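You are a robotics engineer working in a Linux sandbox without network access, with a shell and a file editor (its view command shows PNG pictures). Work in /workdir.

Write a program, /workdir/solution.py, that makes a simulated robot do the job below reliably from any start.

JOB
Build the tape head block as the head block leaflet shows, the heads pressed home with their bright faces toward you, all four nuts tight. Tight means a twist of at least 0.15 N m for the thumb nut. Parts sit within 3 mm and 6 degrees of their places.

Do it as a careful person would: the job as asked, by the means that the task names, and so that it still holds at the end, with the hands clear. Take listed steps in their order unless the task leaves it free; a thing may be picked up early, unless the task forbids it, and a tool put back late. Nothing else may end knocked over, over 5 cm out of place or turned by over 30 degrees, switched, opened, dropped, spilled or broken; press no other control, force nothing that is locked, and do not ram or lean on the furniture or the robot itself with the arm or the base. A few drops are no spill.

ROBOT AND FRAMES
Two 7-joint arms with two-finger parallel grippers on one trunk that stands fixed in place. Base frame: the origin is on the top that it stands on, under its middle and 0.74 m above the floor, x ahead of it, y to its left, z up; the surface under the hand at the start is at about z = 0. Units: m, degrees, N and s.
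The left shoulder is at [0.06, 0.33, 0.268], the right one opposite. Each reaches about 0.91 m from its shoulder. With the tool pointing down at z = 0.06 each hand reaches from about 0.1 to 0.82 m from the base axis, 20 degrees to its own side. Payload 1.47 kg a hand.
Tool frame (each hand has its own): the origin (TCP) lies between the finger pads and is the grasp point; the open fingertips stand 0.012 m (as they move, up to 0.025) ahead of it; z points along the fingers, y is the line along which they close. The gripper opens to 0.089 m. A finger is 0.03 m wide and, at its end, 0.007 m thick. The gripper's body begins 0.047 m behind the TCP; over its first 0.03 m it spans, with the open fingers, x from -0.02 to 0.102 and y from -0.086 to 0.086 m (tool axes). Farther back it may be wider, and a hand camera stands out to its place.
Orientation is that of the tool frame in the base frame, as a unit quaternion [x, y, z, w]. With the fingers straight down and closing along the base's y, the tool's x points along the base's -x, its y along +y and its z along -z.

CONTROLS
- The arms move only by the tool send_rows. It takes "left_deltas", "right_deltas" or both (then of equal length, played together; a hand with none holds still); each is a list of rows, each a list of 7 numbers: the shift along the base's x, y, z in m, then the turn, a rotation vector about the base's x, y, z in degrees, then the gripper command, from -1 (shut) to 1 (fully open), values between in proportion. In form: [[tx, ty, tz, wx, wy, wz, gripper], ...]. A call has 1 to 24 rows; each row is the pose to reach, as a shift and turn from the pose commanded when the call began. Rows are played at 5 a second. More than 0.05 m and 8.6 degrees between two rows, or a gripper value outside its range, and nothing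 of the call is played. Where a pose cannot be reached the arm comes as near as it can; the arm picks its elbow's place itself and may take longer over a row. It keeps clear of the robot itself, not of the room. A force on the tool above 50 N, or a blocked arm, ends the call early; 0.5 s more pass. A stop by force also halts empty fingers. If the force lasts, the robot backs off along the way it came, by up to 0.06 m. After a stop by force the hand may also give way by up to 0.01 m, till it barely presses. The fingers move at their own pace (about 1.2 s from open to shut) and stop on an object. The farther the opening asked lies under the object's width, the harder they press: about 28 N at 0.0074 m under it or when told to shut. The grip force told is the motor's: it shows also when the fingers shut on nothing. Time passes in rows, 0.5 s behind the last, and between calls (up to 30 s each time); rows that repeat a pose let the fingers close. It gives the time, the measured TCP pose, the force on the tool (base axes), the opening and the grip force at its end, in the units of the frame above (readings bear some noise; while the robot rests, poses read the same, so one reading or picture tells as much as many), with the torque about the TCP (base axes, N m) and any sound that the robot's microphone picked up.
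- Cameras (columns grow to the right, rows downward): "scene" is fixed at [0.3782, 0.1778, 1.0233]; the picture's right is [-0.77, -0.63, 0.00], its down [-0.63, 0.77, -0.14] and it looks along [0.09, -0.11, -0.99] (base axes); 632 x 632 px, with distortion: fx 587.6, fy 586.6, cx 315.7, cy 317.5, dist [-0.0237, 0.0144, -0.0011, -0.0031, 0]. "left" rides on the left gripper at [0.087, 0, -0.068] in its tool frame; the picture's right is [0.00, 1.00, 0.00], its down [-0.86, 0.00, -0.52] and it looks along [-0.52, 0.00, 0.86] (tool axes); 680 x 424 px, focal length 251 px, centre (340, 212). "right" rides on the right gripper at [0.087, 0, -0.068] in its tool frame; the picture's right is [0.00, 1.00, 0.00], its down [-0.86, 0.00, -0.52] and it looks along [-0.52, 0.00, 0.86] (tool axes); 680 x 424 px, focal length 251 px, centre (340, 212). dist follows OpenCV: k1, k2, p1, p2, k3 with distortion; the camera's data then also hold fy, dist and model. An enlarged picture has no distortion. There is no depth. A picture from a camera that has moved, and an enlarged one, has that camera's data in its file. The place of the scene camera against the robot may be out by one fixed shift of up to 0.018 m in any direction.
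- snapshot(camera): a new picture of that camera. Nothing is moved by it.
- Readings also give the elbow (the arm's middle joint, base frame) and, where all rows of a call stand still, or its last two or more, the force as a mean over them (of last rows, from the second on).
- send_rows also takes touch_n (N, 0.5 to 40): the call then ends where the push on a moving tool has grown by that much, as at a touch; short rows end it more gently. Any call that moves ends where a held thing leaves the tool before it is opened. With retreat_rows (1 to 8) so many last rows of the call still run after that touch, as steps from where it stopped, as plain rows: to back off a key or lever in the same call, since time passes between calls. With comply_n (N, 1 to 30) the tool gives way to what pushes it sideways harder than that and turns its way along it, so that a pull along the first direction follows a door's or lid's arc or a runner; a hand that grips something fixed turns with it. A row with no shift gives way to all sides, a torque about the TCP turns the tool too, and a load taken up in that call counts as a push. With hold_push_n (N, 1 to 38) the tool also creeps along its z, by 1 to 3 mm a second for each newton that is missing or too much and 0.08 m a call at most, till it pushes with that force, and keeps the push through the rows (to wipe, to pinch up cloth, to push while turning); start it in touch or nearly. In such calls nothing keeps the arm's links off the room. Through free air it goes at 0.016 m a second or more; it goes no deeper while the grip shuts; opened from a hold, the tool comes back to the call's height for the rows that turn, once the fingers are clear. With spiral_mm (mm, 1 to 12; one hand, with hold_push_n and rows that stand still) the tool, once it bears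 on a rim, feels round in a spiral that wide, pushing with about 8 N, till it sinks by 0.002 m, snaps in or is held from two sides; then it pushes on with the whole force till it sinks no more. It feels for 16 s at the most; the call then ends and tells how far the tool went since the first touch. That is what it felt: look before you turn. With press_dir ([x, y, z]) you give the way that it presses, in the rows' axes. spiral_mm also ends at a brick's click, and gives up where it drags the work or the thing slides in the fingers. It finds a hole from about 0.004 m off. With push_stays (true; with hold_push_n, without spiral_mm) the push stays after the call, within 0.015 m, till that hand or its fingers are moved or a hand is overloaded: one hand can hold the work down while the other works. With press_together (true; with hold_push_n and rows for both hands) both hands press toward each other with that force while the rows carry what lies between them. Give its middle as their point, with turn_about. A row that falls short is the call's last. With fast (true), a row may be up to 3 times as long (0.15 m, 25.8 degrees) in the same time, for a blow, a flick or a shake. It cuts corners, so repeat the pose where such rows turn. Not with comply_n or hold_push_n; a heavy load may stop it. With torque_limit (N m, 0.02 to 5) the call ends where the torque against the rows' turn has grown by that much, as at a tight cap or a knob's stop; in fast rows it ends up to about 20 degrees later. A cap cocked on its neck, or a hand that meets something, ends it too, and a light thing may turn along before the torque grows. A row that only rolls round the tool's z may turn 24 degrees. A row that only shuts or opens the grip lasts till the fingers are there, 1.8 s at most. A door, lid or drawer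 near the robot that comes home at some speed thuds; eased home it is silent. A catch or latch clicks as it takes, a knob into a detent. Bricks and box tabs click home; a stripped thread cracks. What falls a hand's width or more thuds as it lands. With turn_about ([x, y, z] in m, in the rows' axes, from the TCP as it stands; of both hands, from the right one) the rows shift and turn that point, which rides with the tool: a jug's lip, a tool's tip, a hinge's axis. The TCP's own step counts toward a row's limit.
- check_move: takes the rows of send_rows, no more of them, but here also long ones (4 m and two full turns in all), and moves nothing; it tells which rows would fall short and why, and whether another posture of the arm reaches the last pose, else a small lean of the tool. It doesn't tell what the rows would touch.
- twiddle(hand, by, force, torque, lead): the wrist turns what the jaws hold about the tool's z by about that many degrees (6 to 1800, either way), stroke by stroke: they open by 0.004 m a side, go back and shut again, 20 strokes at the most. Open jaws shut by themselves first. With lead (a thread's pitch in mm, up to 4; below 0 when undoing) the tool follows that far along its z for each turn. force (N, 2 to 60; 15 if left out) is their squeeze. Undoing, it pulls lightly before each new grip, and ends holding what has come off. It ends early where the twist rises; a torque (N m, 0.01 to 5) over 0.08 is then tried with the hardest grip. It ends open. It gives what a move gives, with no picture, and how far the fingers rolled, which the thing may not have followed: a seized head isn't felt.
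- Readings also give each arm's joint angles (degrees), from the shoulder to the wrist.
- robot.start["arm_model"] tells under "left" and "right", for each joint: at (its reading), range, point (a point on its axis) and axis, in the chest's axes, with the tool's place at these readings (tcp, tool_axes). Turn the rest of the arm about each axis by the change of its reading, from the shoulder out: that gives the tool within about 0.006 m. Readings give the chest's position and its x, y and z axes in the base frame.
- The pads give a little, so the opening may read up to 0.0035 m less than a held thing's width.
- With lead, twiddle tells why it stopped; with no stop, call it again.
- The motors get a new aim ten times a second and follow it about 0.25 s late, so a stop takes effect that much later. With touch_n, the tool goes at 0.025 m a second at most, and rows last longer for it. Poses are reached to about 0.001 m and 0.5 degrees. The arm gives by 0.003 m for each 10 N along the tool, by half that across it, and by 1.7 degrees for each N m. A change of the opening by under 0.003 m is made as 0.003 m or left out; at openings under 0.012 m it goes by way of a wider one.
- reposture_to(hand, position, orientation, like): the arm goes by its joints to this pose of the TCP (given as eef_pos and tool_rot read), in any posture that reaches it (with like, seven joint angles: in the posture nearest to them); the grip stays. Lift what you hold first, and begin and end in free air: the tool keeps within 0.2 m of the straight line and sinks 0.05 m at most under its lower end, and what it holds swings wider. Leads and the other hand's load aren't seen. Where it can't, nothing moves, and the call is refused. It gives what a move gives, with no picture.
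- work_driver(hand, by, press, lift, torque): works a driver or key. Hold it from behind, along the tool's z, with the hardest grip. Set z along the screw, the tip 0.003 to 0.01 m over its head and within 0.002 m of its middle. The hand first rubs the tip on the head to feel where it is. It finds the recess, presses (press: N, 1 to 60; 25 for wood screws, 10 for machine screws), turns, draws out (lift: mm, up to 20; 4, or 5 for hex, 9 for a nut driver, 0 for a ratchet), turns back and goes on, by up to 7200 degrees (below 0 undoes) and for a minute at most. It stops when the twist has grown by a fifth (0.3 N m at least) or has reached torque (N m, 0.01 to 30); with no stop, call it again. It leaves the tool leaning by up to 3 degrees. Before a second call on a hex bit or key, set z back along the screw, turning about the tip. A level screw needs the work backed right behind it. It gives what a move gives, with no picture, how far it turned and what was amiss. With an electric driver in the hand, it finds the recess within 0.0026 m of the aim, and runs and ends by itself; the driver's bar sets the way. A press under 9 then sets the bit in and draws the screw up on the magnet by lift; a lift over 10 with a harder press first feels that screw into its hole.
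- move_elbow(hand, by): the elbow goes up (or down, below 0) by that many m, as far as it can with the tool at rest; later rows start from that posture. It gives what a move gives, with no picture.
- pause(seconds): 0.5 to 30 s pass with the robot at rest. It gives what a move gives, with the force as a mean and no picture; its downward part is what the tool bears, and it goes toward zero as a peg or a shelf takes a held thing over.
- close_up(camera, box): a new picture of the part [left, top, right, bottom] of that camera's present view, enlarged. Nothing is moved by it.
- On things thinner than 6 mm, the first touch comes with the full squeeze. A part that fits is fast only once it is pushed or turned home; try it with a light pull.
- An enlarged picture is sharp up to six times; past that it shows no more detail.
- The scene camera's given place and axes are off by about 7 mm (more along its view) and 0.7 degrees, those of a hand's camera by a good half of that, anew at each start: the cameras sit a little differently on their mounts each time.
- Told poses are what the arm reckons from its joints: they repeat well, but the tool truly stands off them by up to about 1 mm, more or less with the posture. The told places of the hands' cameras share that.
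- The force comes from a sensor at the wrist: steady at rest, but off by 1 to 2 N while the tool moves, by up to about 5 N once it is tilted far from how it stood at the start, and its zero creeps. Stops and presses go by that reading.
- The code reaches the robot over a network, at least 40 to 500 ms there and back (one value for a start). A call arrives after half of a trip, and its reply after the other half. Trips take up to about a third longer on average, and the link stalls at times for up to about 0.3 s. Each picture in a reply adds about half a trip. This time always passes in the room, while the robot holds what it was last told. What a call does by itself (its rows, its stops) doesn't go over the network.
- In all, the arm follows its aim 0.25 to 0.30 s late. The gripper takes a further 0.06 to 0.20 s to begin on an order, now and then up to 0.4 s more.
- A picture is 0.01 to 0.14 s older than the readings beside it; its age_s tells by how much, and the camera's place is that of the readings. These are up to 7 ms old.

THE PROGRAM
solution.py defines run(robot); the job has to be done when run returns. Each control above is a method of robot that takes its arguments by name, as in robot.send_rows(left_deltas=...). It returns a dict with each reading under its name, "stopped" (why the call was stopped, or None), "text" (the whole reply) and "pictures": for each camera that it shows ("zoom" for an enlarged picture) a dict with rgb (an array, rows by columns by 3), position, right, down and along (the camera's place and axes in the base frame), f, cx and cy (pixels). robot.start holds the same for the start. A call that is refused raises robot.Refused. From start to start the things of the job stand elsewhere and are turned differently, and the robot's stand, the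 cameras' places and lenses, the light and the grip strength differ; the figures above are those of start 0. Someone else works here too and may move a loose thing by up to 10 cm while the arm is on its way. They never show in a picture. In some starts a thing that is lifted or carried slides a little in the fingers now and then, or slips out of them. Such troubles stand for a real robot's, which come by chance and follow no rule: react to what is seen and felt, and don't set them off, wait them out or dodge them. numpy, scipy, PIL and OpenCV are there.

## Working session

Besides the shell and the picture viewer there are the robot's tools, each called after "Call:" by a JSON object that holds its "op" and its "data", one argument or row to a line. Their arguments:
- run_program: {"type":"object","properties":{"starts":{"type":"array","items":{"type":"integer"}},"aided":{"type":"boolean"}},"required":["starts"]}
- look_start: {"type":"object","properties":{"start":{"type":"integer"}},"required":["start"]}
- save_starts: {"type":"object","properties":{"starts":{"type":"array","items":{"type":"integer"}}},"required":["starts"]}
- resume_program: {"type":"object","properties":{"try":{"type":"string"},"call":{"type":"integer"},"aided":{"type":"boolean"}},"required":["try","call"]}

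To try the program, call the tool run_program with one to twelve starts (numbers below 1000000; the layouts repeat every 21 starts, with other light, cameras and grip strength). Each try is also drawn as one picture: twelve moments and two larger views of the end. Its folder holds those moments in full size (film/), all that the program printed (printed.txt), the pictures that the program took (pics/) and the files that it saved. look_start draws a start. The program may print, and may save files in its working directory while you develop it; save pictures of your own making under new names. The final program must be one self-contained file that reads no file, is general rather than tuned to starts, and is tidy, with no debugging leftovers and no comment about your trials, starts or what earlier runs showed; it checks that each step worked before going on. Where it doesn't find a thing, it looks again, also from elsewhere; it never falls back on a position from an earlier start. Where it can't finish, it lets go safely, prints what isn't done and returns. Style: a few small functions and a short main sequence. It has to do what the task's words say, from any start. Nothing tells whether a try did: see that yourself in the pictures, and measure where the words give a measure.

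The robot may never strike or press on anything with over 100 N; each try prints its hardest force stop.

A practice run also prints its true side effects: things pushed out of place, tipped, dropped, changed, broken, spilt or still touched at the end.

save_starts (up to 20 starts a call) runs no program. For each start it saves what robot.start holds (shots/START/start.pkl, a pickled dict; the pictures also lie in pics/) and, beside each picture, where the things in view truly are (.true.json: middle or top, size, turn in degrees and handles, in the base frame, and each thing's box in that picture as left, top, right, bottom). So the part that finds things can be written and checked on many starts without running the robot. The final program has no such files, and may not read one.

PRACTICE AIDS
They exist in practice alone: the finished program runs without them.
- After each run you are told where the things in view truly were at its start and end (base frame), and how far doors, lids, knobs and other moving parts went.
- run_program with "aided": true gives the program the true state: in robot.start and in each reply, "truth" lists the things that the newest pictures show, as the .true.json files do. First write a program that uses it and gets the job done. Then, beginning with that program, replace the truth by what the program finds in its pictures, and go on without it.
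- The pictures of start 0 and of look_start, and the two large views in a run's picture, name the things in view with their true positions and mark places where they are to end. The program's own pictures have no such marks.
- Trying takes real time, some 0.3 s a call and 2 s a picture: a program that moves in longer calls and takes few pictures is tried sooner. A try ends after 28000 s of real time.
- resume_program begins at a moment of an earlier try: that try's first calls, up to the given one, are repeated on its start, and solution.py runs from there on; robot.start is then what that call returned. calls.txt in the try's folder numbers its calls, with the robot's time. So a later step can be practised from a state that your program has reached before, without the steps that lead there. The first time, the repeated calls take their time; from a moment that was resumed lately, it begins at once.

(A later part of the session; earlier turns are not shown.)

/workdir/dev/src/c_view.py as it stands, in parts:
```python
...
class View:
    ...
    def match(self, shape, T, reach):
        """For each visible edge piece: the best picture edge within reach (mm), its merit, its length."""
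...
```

Call:
{"op": "run_program", "data": {
  "starts": [168,171,172,173,174,175,176,178,179,180,181,188],
  "aided": true
}}

```text
start 168: the program ran to its end; ended at 2751 s after 839 calls; force stops 0; side effects: none; picture: runs/017_start168/film.png
truly, at the start (base frame, m): hum shield middle [0.188, -0.063, 0.024], turned 155.0 degrees; tape guide middle [0.594, -0.171, 0.026], turned 30.0 degrees; nylon collar middle [0.676, 0.017, 0.016], turned 9.0 degrees; tape guide middle [0.275, -0.063, 0.026], turned -1.0 degrees; nylon collar middle [0.263, 0.003, 0.016], turned -165.0 degrees; idler roller middle [0.687, -0.048, 0.018], turned -119.0 degrees; pinch roller middle [0.205, 0.045, 0.018], turned 180.0 degrees; head cover middle [0.465, -0.125, 0.027], turned 180.0 degrees; erase head middle [0.729, -0.144, 0.021], turned 81.0 degrees; record head middle [0.739, 0.007, 0.021], turned 24.0 degrees; play head middle [0.828, -0.02, 0.021], turned 78.0 degrees; thumb nut middle [0.792, -0.13, 0.017], turned 172.0 degrees; thumb nut middle [0.164, -0.13, 0.017], turned 85.0 degrees; thumb nut middle [0.618, -0.096, 0.017], turned 129.0 degrees; thumb nut middle [0.46, -0.197, 0.017], turned -76.0 degrees; head block leaflet middle [0.465, -0.332, 0.133], turned 180.0 degrees
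truly, at the end (base frame, m): hum shield middle [0.42, -0.032, 0.044], turned 180.0 degrees; tape guide middle [0.594, -0.171, 0.026], turned 30.0 degrees; nylon collar middle [0.676, 0.017, 0.016], turned 9.0 degrees; tape guide middle [0.275, -0.063, 0.026], turned -1.0 degrees; nylon collar middle [0.263, 0.003, 0.016], turned -165.0 degrees; idler roller middle [0.687, -0.048, 0.018], turned -119.0 degrees; pinch roller middle [0.205, 0.045, 0.018], turned 180.0 degrees; head cover middle [0.465, -0.125, 0.027], turned 180.0 degrees; erase head middle [0.509, -0.031, 0.037], turned 180.0 degrees; record head middle [0.465, -0.031, 0.037], turned -180.0 degrees; play head middle [0.42, -0.031, 0.037], turned -180.0 degrees; thumb nut middle [0.792, -0.13, 0.017], turned 172.0 degrees; thumb nut middle [0.164, -0.13, 0.017], turned 85.0 degrees; thumb nut middle [0.618, -0.096, 0.017], turned 129.0 degrees; thumb nut middle [0.46, -0.197, 0.017], turned -76.0 degrees; head block tray middle [0.465, -0.06, 0.011], turned 180.0 degrees
3 done; 4 retries; RuntimeError: cut off 4809

start 171: the program ran to its end; ended at 2705 s after 837 calls; force stops 0; side effects: none; picture: runs/017_start171/film.png
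truly, at the start (base frame, m): hum shield middle [0.115, -0.066, 0.024], turned -145.0 degrees; tape guide middle [0.57, -0.192, 0.026], turned -175.0 degrees; nylon collar middle [0.802, 0.022, 0.016], turned -97.0 degrees; tape guide middle [0.479, -0.179, 0.026], turned 83.0 degrees; nylon collar middle [0.263, -0.041, 0.016], turned 19.0 degrees; idler roller middle [0.748, -0.151, 0.018], turned -124.0 degrees; pinch roller middle [0.205, 0.045, 0.018], turned 180.0 degrees; head cover middle [0.465, -0.125, 0.027], turned 180.0 degrees; erase head middle [0.645, 0.056, 0.029], turned 180.0 degrees; record head middle [0.817, -0.036, 0.021], turned 87.0 degrees; play head middle [0.771, -0.044, 0.021], turned 5.0 degrees; thumb nut middle [0.69, -0.012, 0.017], turned 59.0 degrees; thumb nut middle [0.197, -0.088, 0.017], turned 70.0 degrees; thumb nut middle [0.665, -0.174, 0.017], turned -9.0 degrees; thumb nut middle [0.337, -0.182, 0.017], turned -134.0 degrees; head block leaflet middle [0.481, -0.338, 0.133], turned 179.0 degrees
truly, at the end (base frame, m): hum shield middle [0.42, -0.03, 0.044], turned -179.0 degrees; tape guide middle [0.57, -0.192, 0.026], turned -175.0 degrees; nylon collar middle [0.802, 0.022, 0.016], turned -97.0 degrees; tape guide middle [0.479, -0.179, 0.026], turned 83.0 degrees; nylon collar middle [0.263, -0.041, 0.016], turned 19.0 degrees; idler roller middle [0.748, -0.151, 0.018], turned -124.0 degrees; pinch roller middle [0.205, 0.045, 0.018], turned 180.0 degrees; head cover middle [0.465, -0.125, 0.027], turned 180.0 degrees; erase head middle [0.509, -0.031, 0.037], turned -180.0 degrees; record head middle [0.465, -0.031, 0.037], turned 180.0 degrees; play head middle [0.421, -0.03, 0.037], turned -179.0 degrees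; thumb nut middle [0.69, -0.012, 0.017], turned 59.0 degrees; thumb nut middle [0.197, -0.088, 0.017], turned 70.0 degrees; thumb nut middle [0.665, -0.174, 0.017], turned -9.0 degrees; thumb nut middle [0.337, -0.182, 0.017], turned -134.0 degrees; head block tray middle [0.465, -0.06, 0.011], turned 180.0 degrees
3 done; 5 retries; RuntimeError: cut off 4801

start 172: the program ran to its end; ended at 2593 s after 906 calls; force stops 0; side effects: none; picture: runs/017_start172/film.png
truly, at the start (base frame, m): hum shield middle [0.419, 0.109, 0.013], turned -7.0 degrees; tape guide middle [0.645, -0.01, 0.026], turned -180.0 degrees; nylon collar middle [0.606, 0.078, 0.016], turned -170.0 degrees; tape guide middle [0.248, -0.09, 0.026], turned -154.0 degrees; nylon collar middle [0.258, -0.048, 0.016], turned 91.0 degrees; idler roller middle [0.782, -0.075, 0.018], turned -71.0 degrees; pinch roller middle [0.205, 0.045, 0.018], turned -180.0 degrees; head cover middle [0.465, -0.125, 0.027], turned 180.0 degrees; erase head middle [0.806, -0.016, 0.021], turned -49.0 degrees; record head middle [0.713, -0.008, 0.021], turned -89.0 degrees; play head middle [0.706, -0.043, 0.021], turned -3.0 degrees; thumb nut middle [0.695, -0.153, 0.017], turned 105.0 degrees; thumb nut middle [0.15, -0.009, 0.017], turned 147.0 degrees; thumb nut middle [0.628, -0.135, 0.017], turned 171.0 degrees; thumb nut middle [0.51, -0.177, 0.017], turned -145.0 degrees; head block leaflet middle [0.436, -0.345, 0.133], turned -180.0 degrees
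truly, at the end (base frame, m): hum shield middle [0.42, -0.03, 0.044], turned 180.0 degrees; tape guide middle [0.645, -0.01, 0.026], turned 180.0 degrees; nylon collar middle [0.606, 0.078, 0.016], turned -170.0 degrees; tape guide middle [0.248, -0.09, 0.026], turned -154.0 degrees; nylon collar middle [0.258, -0.048, 0.016], turned 91.0 degrees; idler roller middle [0.782, -0.075, 0.018], turned -71.0 degrees; pinch roller middle [0.205, 0.045, 0.018], turned 180.0 degrees; head cover middle [0.465, -0.125, 0.027], turned 180.0 degrees; erase head middle [0.509, -0.03, 0.037], turned 180.0 degrees; record head middle [0.465, -0.03, 0.037], turned -180.0 degrees; play head middle [0.421, -0.029, 0.037], turned 180.0 degrees; thumb nut middle [0.695, -0.153, 0.017], turned 105.0 degrees; thumb nut middle [0.15, -0.009, 0.017], turned 147.0 degrees; thumb nut middle [0.628, -0.135, 0.017], turned 171.0 degrees; thumb nut middle [0.51, -0.177, 0.017], turned -145.0 degrees; head block plate middle [0.465, -0.004, 0.045], turned 180.0 degrees
3 done; 8 retries; RuntimeError: cut off 4713

start 173: the program ran to its end; ended at 2636 s after 877 calls; force stops 0; side effects: none; picture: runs/017_start173/film.png
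truly, at the start (base frame, m): hum shield middle [0.18, -0.091, 0.024], turned 95.0 degrees; tape guide middle [0.645, -0.01, 0.026], turned 180.0 degrees; nylon collar middle [0.724, -0.164, 0.016], turned -58.0 degrees; tape guide middle [0.267, -0.085, 0.026], turned -79.0 degrees; nylon collar middle [0.221, -0.049, 0.016], turned -117.0 degrees; idler roller middle [0.788, -0.087, 0.018], turned 101.0 degrees; pinch roller middle [0.205, 0.045, 0.018], turned 180.0 degrees; head cover middle [0.465, -0.125, 0.027], turned 180.0 degrees; erase head middle [0.714, -0.092, 0.021], turned -25.0 degrees; record head middle [0.787, 0.073, 0.023], turned 100.0 degrees; play head middle [0.469, 0.101, 0.011], turned 70.0 degrees; thumb nut middle [0.814, -0.028, 0.017], turned 89.0 degrees; thumb nut middle [0.157, 0.066, 0.017], turned -171.0 degrees; thumb nut middle [0.673, -0.169, 0.017], turned 95.0 degrees; thumb nut middle [0.357, -0.186, 0.017], turned 18.0 degrees; head block plate middle [0.465, -0.005, 0.045], turned 180.0 degrees
truly, at the end (base frame, m): hum shield middle [0.42, -0.031, 0.044], turned -180.0 degrees; tape guide middle [0.645, -0.01, 0.026], turned 180.0 degrees; nylon collar middle [0.724, -0.164, 0.016], turned -58.0 degrees; tape guide middle [0.267, -0.085, 0.026], turned -79.0 degrees; nylon collar middle [0.221, -0.049, 0.016], turned -117.0 degrees; idler roller middle [0.788, -0.087, 0.018], turned 101.0 degrees; pinch roller middle [0.205, 0.045, 0.018], turned 180.0 degrees; head cover middle [0.465, -0.125, 0.027], turned 180.0 degrees; erase head middle [0.509, -0.031, 0.037], turned -180.0 degrees; record head middle [0.465, -0.031, 0.037], turned -180.0 degrees; play head middle [0.421, -0.031, 0.037], turned -180.0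 degrees; thumb nut middle [0.814, -0.028, 0.017], turned 89.0 degrees; thumb nut middle [0.157, 0.066, 0.017], turned -171.0 degrees; thumb nut middle [0.673, -0.169, 0.017], turned 95.0 degrees; thumb nut middle [0.357, -0.186, 0.017], turned 18.0 degrees; head block leaflet middle [0.484, -0.325, 0.133], turned -179.0 degrees
3 done; 3 retries; RuntimeError: cut off 4801

start 174: the program ran to its end; ended at 2095 s after 899 calls; force stops 0; side effects: none; picture: runs/017_start174/film.png
truly, at the start (base frame, m): hum shield middle [0.168, -0.03, 0.024], turned -1.0 degrees; tape guide middle [0.398, -0.197, 0.026], turned -1.0 degrees; nylon collar middle [0.748, -0.119, 0.016], turned 7.0 degrees; tape guide middle [0.252, -0.145, 0.026], turned 177.0 degrees; nylon collar middle [0.264, 0.04, 0.016], turned 97.0 degrees; idler roller middle [0.826, -0.026, 0.018], turned -49.0 degrees; pinch roller middle [0.205, 0.045, 0.018], turned 180.0 degrees; head cover middle [0.465, -0.125, 0.027], turned 180.0 degrees; erase head middle [0.695, -0.029, 0.021], turned -41.0 degrees; record head middle [0.745, -0.07, 0.021], turned 114.0 degrees; play head middle [0.521, 0.103, 0.011], turned 93.0 degrees; thumb nut middle [0.723, 0.022, 0.017], turned 160.0 degrees; thumb nut middle [0.098, -0.004, 0.017], turned 53.0 degrees; thumb nut middle [0.681, -0.126, 0.017], turned -17.0 degrees; thumb nut middle [0.327, -0.142, 0.017], turned 37.0 degrees; head block leaflet middle [0.485, -0.34, 0.133], turned 179.0 degrees
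truly, at the end (base frame, m): hum shield middle [0.168, -0.03, 0.024], turned -1.0 degrees; tape guide middle [0.398, -0.197, 0.026], turned -1.0 degrees; nylon collar middle [0.748, -0.119, 0.016], turned 7.0 degrees; tape guide middle [0.252, -0.145, 0.026], turned 177.0 degrees; nylon collar middle [0.264, 0.04, 0.016], turned 97.0 degrees; idler roller middle [0.826, -0.026, 0.018], turned -49.0 degrees; pinch roller middle [0.205, 0.045, 0.018], turned 180.0 degrees; head cover middle [0.465, -0.125, 0.027], turned 180.0 degrees; erase head middle [0.581, 0.231, 0.011], turned 125.0 degrees; record head middle [0.745, -0.071, 0.02], turned 114.0 degrees; play head middle [0.521, 0.103, 0.011], turned 93.0 degrees; thumb nut middle [0.723, 0.022, 0.017], turned 160.0 degrees; thumb nut middle [0.098, -0.004, 0.017], turned 53.0 degrees; thumb nut middle [0.681, -0.126, 0.017], turned -17.0 degrees; thumb nut middle [0.327, -0.142, 0.017], turned 37.0 degrees; head block plate middle [0.465, -0.005, 0.045], turned 180.0 degrees
0 done; 8 retries; RuntimeError: cut off 3605

start 175: the program ran to its end; ended at 2584 s after 865 calls; force stops 0; side effects: none; picture: runs/017_start175/film.png
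truly, at the start (base frame, m): hum shield middle [0.138, 0.058, 0.024], turned 126.0 degrees; tape guide middle [0.539, -0.179, 0.026], turned 12.0 degrees; nylon collar middle [0.709, -0.172, 0.016], turned -152.0 degrees; tape guide middle [0.275, -0.153, 0.026], turned -86.0 degrees; nylon collar middle [0.23, -0.01, 0.016], turned -180.0 degrees; idler roller middle [0.704, -0.107, 0.018], turned -169.0 degrees; pinch roller middle [0.205, 0.045, 0.018], turned -180.0 degrees; head cover middle [0.465, -0.125, 0.027], turned 180.0 degrees; erase head middle [0.645, 0.057, 0.029], turned 180.0 degrees; record head middle [0.743, -0.03, 0.021], turned 66.0 degrees; play head middle [0.83, -0.039, 0.021], turned -151.0 degrees; thumb nut middle [0.773, 0.015, 0.017], turned -48.0 degrees; thumb nut middle [0.141, -0.021, 0.017], turned -35.0 degrees; thumb nut middle [0.609, -0.12, 0.017], turned 86.0 degrees; thumb nut middle [0.424, -0.198, 0.017], turned 94.0 degrees; head block plate middle [0.465, -0.005, 0.045], turned 180.0 degrees
truly, at the end (base frame, m): hum shield middle [0.422, -0.027, 0.044], turned 0.0 degrees; tape guide middle [0.539, -0.179, 0.026], turned 12.0 degrees; nylon collar middle [0.709, -0.172, 0.016], turned -152.0 degrees; tape guide middle [0.275, -0.153, 0.026], turned -86.0 degrees; nylon collar middle [0.23, -0.01, 0.016], turned 180.0 degrees; idler roller middle [0.704, -0.107, 0.018], turned -169.0 degrees; pinch roller middle [0.205, 0.045, 0.018], turned 180.0 degrees; head cover middle [0.465, -0.125, 0.027], turned 180.0 degrees; erase head middle [0.509, -0.031, 0.037], turned -180.0 degrees; record head middle [0.465, -0.031, 0.038], turned 179.0 degrees; play head middle [0.422, -0.031, 0.038], turned -180.0 degrees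; thumb nut middle [0.773, 0.015, 0.017], turned -48.0 degrees; thumb nut middle [0.141, -0.021, 0.017], turned -35.0 degrees; thumb nut middle [0.609, -0.12, 0.017], turned 86.0 degrees; thumb nut middle [0.424, -0.198, 0.017], turned 94.0 degrees; head block tray middle [0.465, -0.06, 0.011], turned 180.0 degrees
3 done; 5 retries; RuntimeError: cut off 4810

start 176: the program ran to its end; ended at 2726 s after 875 calls; force stops 0; side effects: none; picture: runs/017_start176/film.png
truly, at the start (base frame, m): hum shield middle [0.179, -0.115, 0.024], turned 46.0 degrees; tape guide middle [0.625, -0.034, 0.026], turned -5.0 degrees; nylon collar middle [0.73, -0.057, 0.016], turned 106.0 degrees; tape guide middle [0.3, -0.137, 0.026], turned -142.0 degrees; nylon collar middle [0.249, -0.047, 0.016], turned -58.0 degrees; idler roller middle [0.826, 0.053, 0.018], turned -165.0 degrees; pinch roller middle [0.205, 0.045, 0.018], turned 180.0 degrees; head cover middle [0.465, -0.125, 0.027], turned 180.0 degrees; erase head middle [0.812, -0.027, 0.021], turned 62.0 degrees; record head middle [0.698, -0.181, 0.021], turned -101.0 degrees; play head middle [0.66, 0.014, 0.021], turned 51.0 degrees; thumb nut middle [0.805, -0.106, 0.017], turned -101.0 degrees; thumb nut middle [0.192, -0.051, 0.017], turned -176.0 degrees; thumb nut middle [0.521, -0.182, 0.017], turned -67.0 degrees; thumb nut middle [0.458, -0.184, 0.017], turned -170.0 degrees; head block leaflet middle [0.487, -0.337, 0.133], turned -178.0 degrees
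truly, at the end (base frame, m): hum shield middle [0.419, -0.033, 0.044], turned 180.0 degrees; tape guide middle [0.625, -0.034, 0.026], turned -5.0 degrees; nylon collar middle [0.73, -0.057, 0.016], turned 106.0 degrees; tape guide middle [0.3, -0.137, 0.026], turned -142.0 degrees; nylon collar middle [0.249, -0.047, 0.016], turned -58.0 degrees; idler roller middle [0.826, 0.053, 0.018], turned -165.0 degrees; pinch roller middle [0.205, 0.045, 0.018], turned 180.0 degrees; head cover middle [0.465, -0.125, 0.027], turned 180.0 degrees; erase head middle [0.509, -0.031, 0.037], turned 179.0 degrees; record head middle [0.465, -0.031, 0.037], turned 179.0 degrees; play head middle [0.42, -0.031, 0.037], turned 180.0 degrees; thumb nut middle [0.805, -0.106, 0.017], turned -101.0 degrees; thumb nut middle [0.192, -0.051, 0.017], turned -176.0 degrees; thumb nut middle [0.521, -0.182, 0.017], turned -67.0 degrees; thumb nut middle [0.458, -0.184, 0.017], turned -170.0 degrees; head block plate middle [0.465, -0.005, 0.045], turned 180.0 degrees
3 done; 4 retries; RuntimeError: cut off 4812

start 178: the program ran to its end; ended at 1068 s after 325 calls; force stops 0; side effects: none; picture: runs/017_start178/film.png
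truly, at the start (base frame, m): hum shield middle [0.21, -0.087, 0.024], turned 3.0 degrees; tape guide middle [0.518, -0.175, 0.026], turned -24.0 degrees; nylon collar middle [0.739, -0.058, 0.016], turned 56.0 degrees; tape guide middle [0.432, -0.182, 0.026], turned -172.0 degrees; nylon collar middle [0.217, -0.045, 0.016], turned -52.0 degrees; idler roller middle [0.648, -0.007, 0.018], turned -52.0 degrees; pinch roller middle [0.252, 0.047, 0.018], turned 122.0 degrees; head cover middle [0.465, -0.125, 0.027], turned 180.0 degrees; erase head middle [0.741, -0.139, 0.021], turned 58.0 degrees; record head middle [0.824, -0.062, 0.021], turned 17.0 degrees; play head middle [0.705, 0.019, 0.021], turned 106.0 degrees; thumb nut middle [0.796, -0.119, 0.017], turned 154.0 degrees; thumb nut middle [0.124, 0.053, 0.017], turned 172.0 degrees; thumb nut middle [0.635, -0.113, 0.017], turned -125.0 degrees; thumb nut middle [0.319, -0.142, 0.017], turned 148.0 degrees; head block leaflet middle [0.437, -0.341, 0.133], turned -179.0 degrees
truly, at the end (base frame, m): hum shield middle [0.21, -0.087, 0.024], turned 3.0 degrees; tape guide middle [0.518, -0.175, 0.026], turned -24.0 degrees; nylon collar middle [0.739, -0.058, 0.016], turned 56.0 degrees; tape guide middle [0.461, -0.173, 0.026], turned -162.0 degrees; nylon collar middle [0.217, -0.045, 0.016], turned -52.0 degrees; idler roller middle [0.648, -0.007, 0.018], turned -52.0 degrees; pinch roller middle [0.252, 0.047, 0.018], turned 122.0 degrees; head cover middle [0.465, -0.125, 0.027], turned 180.0 degrees; erase head middle [0.509, -0.031, 0.037], turned 180.0 degrees; record head middle [0.823, -0.063, 0.02], turned 17.0 degrees; play head middle [0.705, 0.02, 0.02], turned 106.0 degrees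; thumb nut middle [0.796, -0.119, 0.017], turned 154.0 degrees; thumb nut middle [0.124, 0.053, 0.017], turned 172.0 degrees; thumb nut middle [0.635, -0.113, 0.017], turned -125.0 degrees; thumb nut middle [0.319, -0.142, 0.017], turned 148.0 degrees; head block tray middle [0.465, -0.06, 0.011], turned 180.0 degrees
1 done; 8 retries; RuntimeError: cut off 1843

start 179: the program ran to its end; ended at 2092 s after 910 calls; force stops 0; side effects: none; picture: runs/017_start179/film.png
truly, at the start (base frame, m): hum shield middle [0.43, 0.097, 0.018], turned 164.0 degrees; tape guide middle [0.424, -0.197, 0.026], turned 168.0 degrees; nylon collar middle [0.795, 0.059, 0.016], turned 121.0 degrees; tape guide middle [0.286, -0.154, 0.026], turned -162.0 degrees; nylon collar middle [0.204, -0.021, 0.016], turned -13.0 degrees; idler roller middle [0.703, -0.035, 0.018], turned 117.0 degrees; pinch roller middle [0.205, 0.045, 0.018], turned 180.0 degrees; head cover middle [0.465, -0.125, 0.027], turned 180.0 degrees; erase head middle [0.687, 0.021, 0.02], turned 56.0 degrees; record head middle [0.773, -0.049, 0.02], turned -38.0 degrees; play head middle [0.793, -0.126, 0.02], turned 91.0 degrees; thumb nut middle [0.705, -0.169, 0.017], turned -69.0 degrees; thumb nut middle [0.237, -0.123, 0.017], turned 130.0 degrees; thumb nut middle [0.633, -0.117, 0.017], turned -48.0 degrees; thumb nut middle [0.321, -0.11, 0.017], turned 126.0 degrees; head block leaflet middle [0.475, -0.34, 0.133], turned -179.0 degrees
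truly, at the end (base frame, m): hum shield middle [0.43, 0.097, 0.018], turned 164.0 degrees; tape guide middle [0.424, -0.197, 0.026], turned 168.0 degrees; nylon collar middle [0.795, 0.059, 0.016], turned 121.0 degrees; tape guide middle [0.286, -0.154, 0.026], turned -162.0 degrees; nylon collar middle [0.204, -0.021, 0.016], turned -13.0 degrees; idler roller middle [0.703, -0.035, 0.018], turned 117.0 degrees; pinch roller middle [0.205, 0.045, 0.018], turned 180.0 degrees; head cover middle [0.465, -0.125, 0.027], turned 180.0 degrees; erase head middle [0.566, 0.164, 0.015], turned -165.0 degrees; record head middle [0.773, -0.049, 0.02], turned -38.0 degrees; play head middle [0.793, -0.126, 0.02], turned 91.0 degrees; thumb nut middle [0.705, -0.169, 0.017], turned -69.0 degrees; thumb nut middle [0.237, -0.123, 0.017], turned 130.0 degrees; thumb nut middle [0.633, -0.117, 0.017], turned -48.0 degrees; thumb nut middle [0.321, -0.11, 0.017], turned 126.0 degrees; head block plate middle [0.465, -0.005, 0.045], turned 180.0 degrees
0 done; 3 retries; RuntimeError: cut off 3605

start 180: the program ran to its end; ended at 2606 s after 922 calls; force stops 0; side effects: none; picture: runs/017_start180/film.png
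truly, at the start (base frame, m): hum shield middle [0.189, 0.043, 0.024], turned 121.0 degrees; tape guide middle [0.496, -0.167, 0.026], turned 169.0 degrees; nylon collar middle [0.744, -0.178, 0.016], turned -174.0 degrees; tape guide middle [0.382, -0.196, 0.026], turned 174.0 degrees; nylon collar middle [0.308, -0.031, 0.016], turned -107.0 degrees; idler roller middle [0.861, -0.101, 0.018], turned -120.0 degrees; pinch roller middle [0.284, 0.049, 0.018], turned 42.0 degrees; head cover middle [0.515, -0.125, 0.027], turned 180.0 degrees; erase head middle [0.806, 0.017, 0.021], turned 37.0 degrees; record head middle [0.79, -0.148, 0.021], turned 168.0 degrees; play head middle [0.713, 0.019, 0.021], turned -125.0 degrees; thumb nut middle [0.74, -0.121, 0.017], turned 12.0 degrees; thumb nut middle [0.192, -0.066, 0.017], turned 22.0 degrees; thumb nut middle [0.695, -0.075, 0.017], turned 180.0 degrees; thumb nut middle [0.619, -0.185, 0.017], turned 42.0 degrees; head block leaflet middle [0.581, -0.334, 0.133], turned -178.0 degrees
truly, at the end (base frame, m): tape guide middle [0.496, -0.167, 0.026], turned 169.0 degrees; nylon collar middle [0.744, -0.178, 0.016], turned -174.0 degrees; tape guide middle [0.382, -0.196, 0.026], turned 174.0 degrees; nylon collar middle [0.308, -0.031, 0.016], turned -107.0 degrees; idler roller middle [0.861, -0.101, 0.018], turned -120.0 degrees; pinch roller middle [0.284, 0.049, 0.018], turned 42.0 degrees; head cover middle [0.515, -0.125, 0.027], turned 180.0 degrees; erase head middle [0.559, -0.031, 0.037], turned 179.0 degrees; record head middle [0.515, -0.031, 0.037], turned 179.0 degrees; play head middle [0.472, -0.03, 0.038], turned 180.0 degrees; thumb nut middle [0.74, -0.121, 0.017], turned 12.0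 degrees; thumb nut middle [0.192, -0.066, 0.017], turned 22.0 degrees; thumb nut middle [0.695, -0.075, 0.017], turned 180.0 degrees; thumb nut middle [0.619, -0.185, 0.017], turned 42.0 degrees; head block plate middle [0.515, -0.005, 0.045], turned 180.0 degrees; head block tray middle [0.515, -0.06, 0.011], turned 180.0 degrees
3 done; 3 retries; RuntimeError: cut off 4808

start 181: the program ran to its end; ended at 965 s after 284 calls; force stops 0; side effects: heads leaflet is still touched; picture: runs/017_start181/film.png
truly, at the start (base frame, m): hum shield middle [0.156, 0.044, 0.024], turned 94.0 degrees; tape guide middle [0.591, -0.105, 0.026], turned 178.0 degrees; nylon collar middle [0.641, 0.02, 0.016], turned -126.0 degrees; tape guide middle [0.485, -0.219, 0.009], turned -179.0 degrees; idler roller middle [0.805, -0.017, 0.018], turned 46.0 degrees; pinch roller middle [0.205, 0.045, 0.018], turned 180.0 degrees; head cover middle [0.465, -0.125, 0.027], turned 180.0 degrees; erase head middle [0.686, -0.058, 0.021], turned -144.0 degrees; record head middle [0.83, 0.052, 0.021], turned -38.0 degrees; play head middle [0.61, 0.099, 0.015], turned 150.0 degrees; thumb nut middle [0.778, -0.113, 0.017], turned 118.0 degrees; thumb nut middle [0.137, -0.08, 0.017], turned -157.0 degrees; thumb nut middle [0.635, -0.153, 0.017], turned 64.0 degrees; thumb nut middle [0.384, -0.174, 0.017], turned 33.0 degrees; head block leaflet middle [0.453, -0.333, 0.133], turned -179.0 degrees; head block plate middle [0.465, -0.005, 0.045], turned 180.0 degrees
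truly, at the end (base frame, m): hum shield middle [0.156, 0.044, 0.024], turned 94.0 degrees; tape guide middle [0.591, -0.105, 0.026], turned 178.0 degrees; nylon collar middle [0.641, 0.02, 0.016], turned -126.0 degrees; tape guide middle [0.485, -0.216, 0.009], turned 180.0 degrees; nylon collar middle [0.218, -0.056, 0.016], turned 76.0 degrees; idler roller middle [0.805, -0.017, 0.018], turned 46.0 degrees; pinch roller middle [0.205, 0.045, 0.018], turned 180.0 degrees; head cover middle [0.465, -0.125, 0.027], turned 180.0 degrees; erase head middle [0.509, -0.031, 0.037], turned 180.0 degrees; record head middle [0.831, 0.052, 0.02], turned -38.0 degrees; play head middle [0.61, 0.099, 0.015], turned 150.0 degrees; thumb nut middle [0.778, -0.113, 0.017], turned 118.0 degrees; thumb nut middle [0.137, -0.08, 0.017], turned -157.0 degrees; thumb nut middle [0.635, -0.153, 0.017], turned 64.0 degrees; thumb nut middle [0.384, -0.174, 0.017], turned 33.0 degrees; head block plate middle [0.465, -0.005, 0.045], turned 180.0 degrees
1 done; 8 retries; RuntimeError: cut off 1672

start 188: the program ran to its end; ended at 2146 s after 814 calls; force stops 0; side effects: none; picture: runs/017_start188/film.png
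truly, at the start (base frame, m): hum shield middle [0.187, -0.01, 0.024], turned 136.0 degrees; tape guide middle [0.527, -0.173, 0.026], turned 60.0 degrees; nylon collar middle [0.719, -0.131, 0.016], turned -103.0 degrees; tape guide middle [0.323, -0.176, 0.026], turned 75.0 degrees; nylon collar middle [0.243, -0.028, 0.016], turned -82.0 degrees; idler roller middle [0.71, -0.075, 0.018], turned -180.0 degrees; pinch roller middle [0.205, 0.045, 0.018], turned -180.0 degrees; head cover middle [0.465, -0.125, 0.027], turned -180.0 degrees; erase head middle [0.399, 0.104, 0.011], turned -72.0 degrees; record head middle [0.672, -0.002, 0.021], turned -136.0 degrees; play head middle [0.825, -0.048, 0.021], turned -41.0 degrees; thumb nut middle [0.797, -0.004, 0.017], turned 35.0 degrees; thumb nut middle [0.129, 0.022, 0.017], turned 2.0 degrees; thumb nut middle [0.678, -0.147, 0.017], turned -102.0 degrees; thumb nut middle [0.425, -0.197, 0.017], turned 130.0 degrees; head block leaflet middle [0.456, -0.338, 0.133], turned 178.0 degrees
truly, at the end (base frame, m): hum shield middle [0.187, -0.01, 0.024], turned 136.0 degrees; tape guide middle [0.527, -0.173, 0.026], turned 60.0 degrees; nylon collar middle [0.719, -0.131, 0.016], turned -103.0 degrees; tape guide middle [0.323, -0.176, 0.026], turned 75.0 degrees; nylon collar middle [0.243, -0.028, 0.016], turned -82.0 degrees; idler roller middle [0.71, -0.075, 0.018], turned 180.0 degrees; pinch roller middle [0.205, 0.045, 0.018], turned 180.0 degrees; head cover middle [0.465, -0.125, 0.027], turned 180.0 degrees; erase head middle [0.556, 0.144, 0.011], turned -30.0 degrees; record head middle [0.671, -0.003, 0.02], turned -136.0 degrees; play head middle [0.826, -0.049, 0.02], turned -41.0 degrees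; thumb nut middle [0.797, -0.004, 0.017], turned 35.0 degrees; thumb nut middle [0.129, 0.022, 0.017], turned 2.0 degrees; thumb nut middle [0.678, -0.147, 0.017], turned -102.0 degrees; thumb nut middle [0.425, -0.197, 0.017], turned 130.0 degrees; head block plate middle [0.465, -0.005, 0.045], turned 180.0 degrees
0 done; 11 retries; RuntimeError: cut off 3604
```

```bash
cd /workdir; grep -h STAND runs/017_start{174,179,188}/trace.txt | sed 's/.*STAND//' | sort | uniq -c; cat > dev/tr.sh <<'EOF'
#!/bin/sh
# tr.sh start [from call] [to call]
f=$(ls -d /workdir/runs/*_start$1 | tail -1)/trace.txt
awk -v a=${2:-0} -v b=${3:-99999} '{ if (match($0,/^\[[0-9]+/)) n=substr($0,2,RLENGTH-1)+0; if (n>=a && n<=b) print }' $f | grep -v -E "agree follow|changed by as much|gripped" | sed -E 's/ r[0-9]+\]/]/; s/  +/ /g; s/, /,/g; s/send_rows //; s/the (left|right) tool went since the first touch/went/; s/stopped in row [0-9]+ \((left|right) hand\)://; s/it sank and bears again.*/sank/' | cut -c1-${4:-150}
EOF
chmod +x dev/tr.sh; dev/tr.sh 173 160 520 | grep -v -E "follow|short"
```

```text
      2  from_up False tilt 60 bias 0 ok False
      8  from_up False tilt 60 bias 0 ok True
      1  from_up True tilt 0 bias -1.5 ok False
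      3  from_up True tilt 0 bias -1.5 ok True
      3  from_up True tilt 0 bias -3.0 ok False
      5  from_up True tilt 0 bias -3.0 ok True
      1  from_up True tilt 0 bias 0.0 ok True
      7  from_up True tilt 0 bias 1.5 ok True
      8  from_up True tilt 0 bias 3.0 ok True
      1  from_up True tilt 0 bias 4.5 ok True
      5  from_up True tilt 45 bias -1.5 ok True
      2  from_up True tilt 45 bias -3.0 ok False
      3  from_up True tilt 45 bias -3.0 ok True
      4  from_up True tilt 45 bias 0.0 ok True
      4  from_up True tilt 45 bias 1.5 ok True
      3  from_up True tilt 45 bias 3.0 ok True
      5  from_up True tilt 45 bias 4.5 ok True
      5  from_up True tilt 60 bias -1.5 ok True
      2  from_up True tilt 60 bias -3.0 ok False
      2  from_up True tilt 60 bias -3.0 ok True
      3  from_up True tilt 60 bias 0.0 ok True
      1  from_up True tilt 60 bias 1.5 ok False
      5  from_up True tilt 60 bias 1.5 ok True
      6  from_up True tilt 60 bias 3.0 ok True
      8  from_up True tilt 60 bias 4.5 ok True
[162 501s] see thumb nut [156.8,66.6,16.6] t0 y97 err [-0.2,0.6,-0.4] true t0 y-171.0 56 0.86
[169 521s] see nylon collar [221.3,-48.4,15.6] t0 y120 err [0.3,0.6,-0.4] true t0 y-117.0 44 0.84
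[175 540s] see nylon collar [760.9,-186.2,15.0] t90 y0 err [36.9,-22.2,-1.0] true t0 y-58.0 5 0.47
[181 555s] see thumb nut [817.7,-187.4,20.3] t90 y-180 err [144.7,-18.4,3.3] true t0 y95.0 9 0.48
[190 586s] see nylon collar [755.7,57.9,27.0] t90 y91 err [31.7,221.9,11.0] true t0 y-58.0 -5 0.34
[197 604s] see nylon collar [625.7,58.6,26.9] t90 y93 err [-98.3,222.6,10.9] true t0 y-58.0 -8 0.31
[218 678s] see record head [833.2,5.3,21.1] t90 y-177 err [0.0,1.3,0.1] true t90 y-176.0 72 0.73
[218 678s] stock missing [] 15
[218 678s] PICK erase head right cost 5.9 w22/22 tilt 30 camz -0.50 s 4 d 2.5 put 60
[228 706s] in hand [0.1,0.0,2.4] [-0.1,13.3,0.1] true ([1.4,-0.7,-1.6],90)
[242 742s] see erase head [563.5,226.6,19.4] t0 y90 err [-0.5,0.6,0.4] true t0 y90.0 59 0.79
[242 742s] PICK erase head left cost -3.7 w22/22 tilt 0 camz -0.00 s -0 d 5.0 put None
[250 765s] in hand [-3.0,-0.4,3.1] [-0.0,-0.5,-0.1] true ([-0.1,0.6,0.3],0)
[253 771s] in hand [-2.3,-0.5,2.3] [-0.0,-0.6,-0.1] true ([-1.6,0.6,0.8],0)
[254 771s] lined [-0.7,0.3,-28.2]
[256 781s] > {'hold_push_n': 25,'spiral_mm': 3} went: [-0.0003,0.0001,-0.0096] | heard: snap |  sank
[256 781s] pushed [0.7,-0.1,-2.3]
[266 805s] see erase head [509.3,-29.7,41.0] t0 y-179 err [0.3,1.3,-0.0] true t0 y-180.0 57 0.75
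[266 805s] DONE erase head
[266 805s] PICK record head left cost 15.3 w30/30 tilt 46 camz 0.72 s -8 d 2.5 put 45
[273 820s] in hand [0.0,-0.1,0.0] [-0.1,0.9,0.1] true ([-0.4,1.0,0.2],90)
[287 855s] see record head [564.5,165.7,10.3] t90 y75 err [-0.6,0.7,-0.7] true t90 y75.0 70 0.74
[287 855s] PICK record head left cost 7.5 w22/22 tilt 60 camz 0.87 s -8 d 5.0 put -30
[295 872s] in hand [-3.2,-0.3,1.5] [0.5,1.9,-0.0] true ([-0.9,-0.1,0.1],90)
[308 907s] see record head [564.1,164.7,19.2] t0 y-134 err [0.1,0.7,0.2] true t0 y-135.0 71 0.80
[308 907s] PICK record head left cost -3.7 w22/22 tilt 0 camz -0.00 s -0 d 5.0 put None
[315 924s] in hand [-0.6,-0.2,0.3] [0.5,-1.0,-0.4] true ([-0.1,1.0,0.1],0)
[318 928s] in hand [-1.5,-0.3,0.9] [0.7,-0.1,-0.6] true ([0.4,0.0,-0.1],1)
[319 928s] lined [0.7,-0.3,-28.4]
[321 941s] > {'hold_push_n': 25,'spiral_mm': 3} went: [-0.0009,-0.0006,-0.0096] | heard: snap |  sank
[321 941s] pushed [0.0,-2.0,-2.3]
[330 958s] see record head [464.5,-29.6,40.9] t0 y-180 err [-0.5,1.4,-0.1] true t0 y-180.0 67 0.78
[330 958s] DONE record head
[330 958s] PICK play head left cost 5.3 w21/21 tilt 30 camz -0.50 s 4 d 2.5 put 60
[337 974s] in hand [-0.5,-0.2,-0.8] [0.2,-5.8,-0.3] true ([-0.8,0.7,0.2],90)
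[349 1003s] see play head [569.2,180.5,14.4] t45 y-116 err [-0.4,1.1,-0.4] true t43 y-117.0 57 0.82
[349 1003s] PICK play head left cost 1.7 w22/22 tilt 15 camz 0.25 s 0 d 5.0 put -30
[356 1018s] in hand [-1.1,-0.6,0.6] [-0.2,-1.5,0.1] true ([0.7,1.1,-0.3],43)
[368 1047s] see play head [564.9,165.4,19.0] t0 y3 err [-0.1,1.4,-0.0] true t0 y0.0 68 0.80
[368 1047s] PICK play head left cost -3.7 w22/22 tilt 0 camz -0.00 s -0 d 5.0 put None
[374 1060s] in hand [-1.9,-0.5,2.4] [-0.0,1.1,-0.1] true ([1.3,-0.5,0.2],0)
[378 1069s] in hand [-2.0,-0.4,2.2] [-0.1,0.2,-0.1] true ([-1.1,0.4,-0.2],0)
[379 1069s] lined [0.6,1.2,-28.0]
[381 1078s] > {'hold_push_n': 25,'spiral_mm': 3} went: [-0.0003,-0.0002,-0.0084] | heard: snap |  sank
[381 1078s] pushed [-0.0,-0.4,-1.3]
[390 1098s] see play head [421.1,-29.7,41.0] t0 y-178 err [0.1,1.3,0.0] true t0 y180.0 66 0.80
[390 1098s] DONE play head
[390 1098s] PICK hum shield left cost -3.4 w28/28 tilt 0 camz -0.00 s -0 d 6.0 put None
[396 1114s] in hand [0.4,-0.2,0.4] [0.1,0.5,-0.1] true ([-0.1,-0.9,-0.6],0)
[399 1120s] in hand [-1.1,-0.5,1.4] [0.0,3.8,0.0] true ([0.6,-0.6,-0.0],0)
[400 1120s] lined [1.1,-0.1,-42.0]
[402 1132s] > {'hold_push_n': 20,'spiral_mm': 3} went: [-0.0031,-0.0002,-0.0001] |  sank
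[402 1132s] pushed [-2.9,-1.1,0.2]
[412 1153s] see hum shield [419.4,-30.1,43.1] t0 y-179 err [-0.6,0.9,-0.9] true t0 y-180.0 74 0.87
Trying again: the hum shield is not home.
[421 1182s] see erase head [469.0,47.7,37.8] t90 y101 err [-44.0,78.6,0.8] true t0 y-180.0 0 0.40
[429 1206s] see thumb nut [375.5,-41.5,49.2] t90 y-84 err [18.5,144.5,32.2] true t0 y18.0 -9 0.31
[438 1235s] see nylon collar [509.4,-2.6,28.6] t90 y92 err [-214.6,161.4,12.6] true t0 y-58.0 -1 0.39
[445 1263s] agree scan [672.3,-168.6,17.5] 0.48
[454 1295s] see erase head [808.7,-190.1,20.6] t0 y-0 err [299.7,-159.1,-20.4] true t0 y-180.0 6 0.44
[462 1318s] see nylon collar [774.3,-185.9,16.9] t90 y0 err [50.3,-21.9,0.9] true t0 y-58.0 6 0.48
[469 1339s] see nylon collar [637.2,64.9,22.3] t90 y0 err [-86.8,228.9,6.3] true t0 y-58.0 -10 0.29
[477 1363s] see nylon collar [627.2,53.6,23.0] t90 y97 err [-96.8,217.6,7.0] true t0 y-58.0 -8 0.31
[486 1393s] see erase head [763.9,50.4,11.1] t90 y-0 err [254.9,85.4,-25.9] true t0 y-180.0 6 0.43
[494 1419s] see nylon collar [713.3,51.4,20.4] t90 y87 err [-10.7,215.4,4.4] true t0 y-58.0 -10 0.27
[506 1458s] see nylon collar [370.8,167.7,-1.0] t90 y146 err [149.8,216.7,-17.0] true t0 y-117.0 -28 0.07
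[511 1475s] agree scan [464.4,-124.5,27.0] 0.38
```

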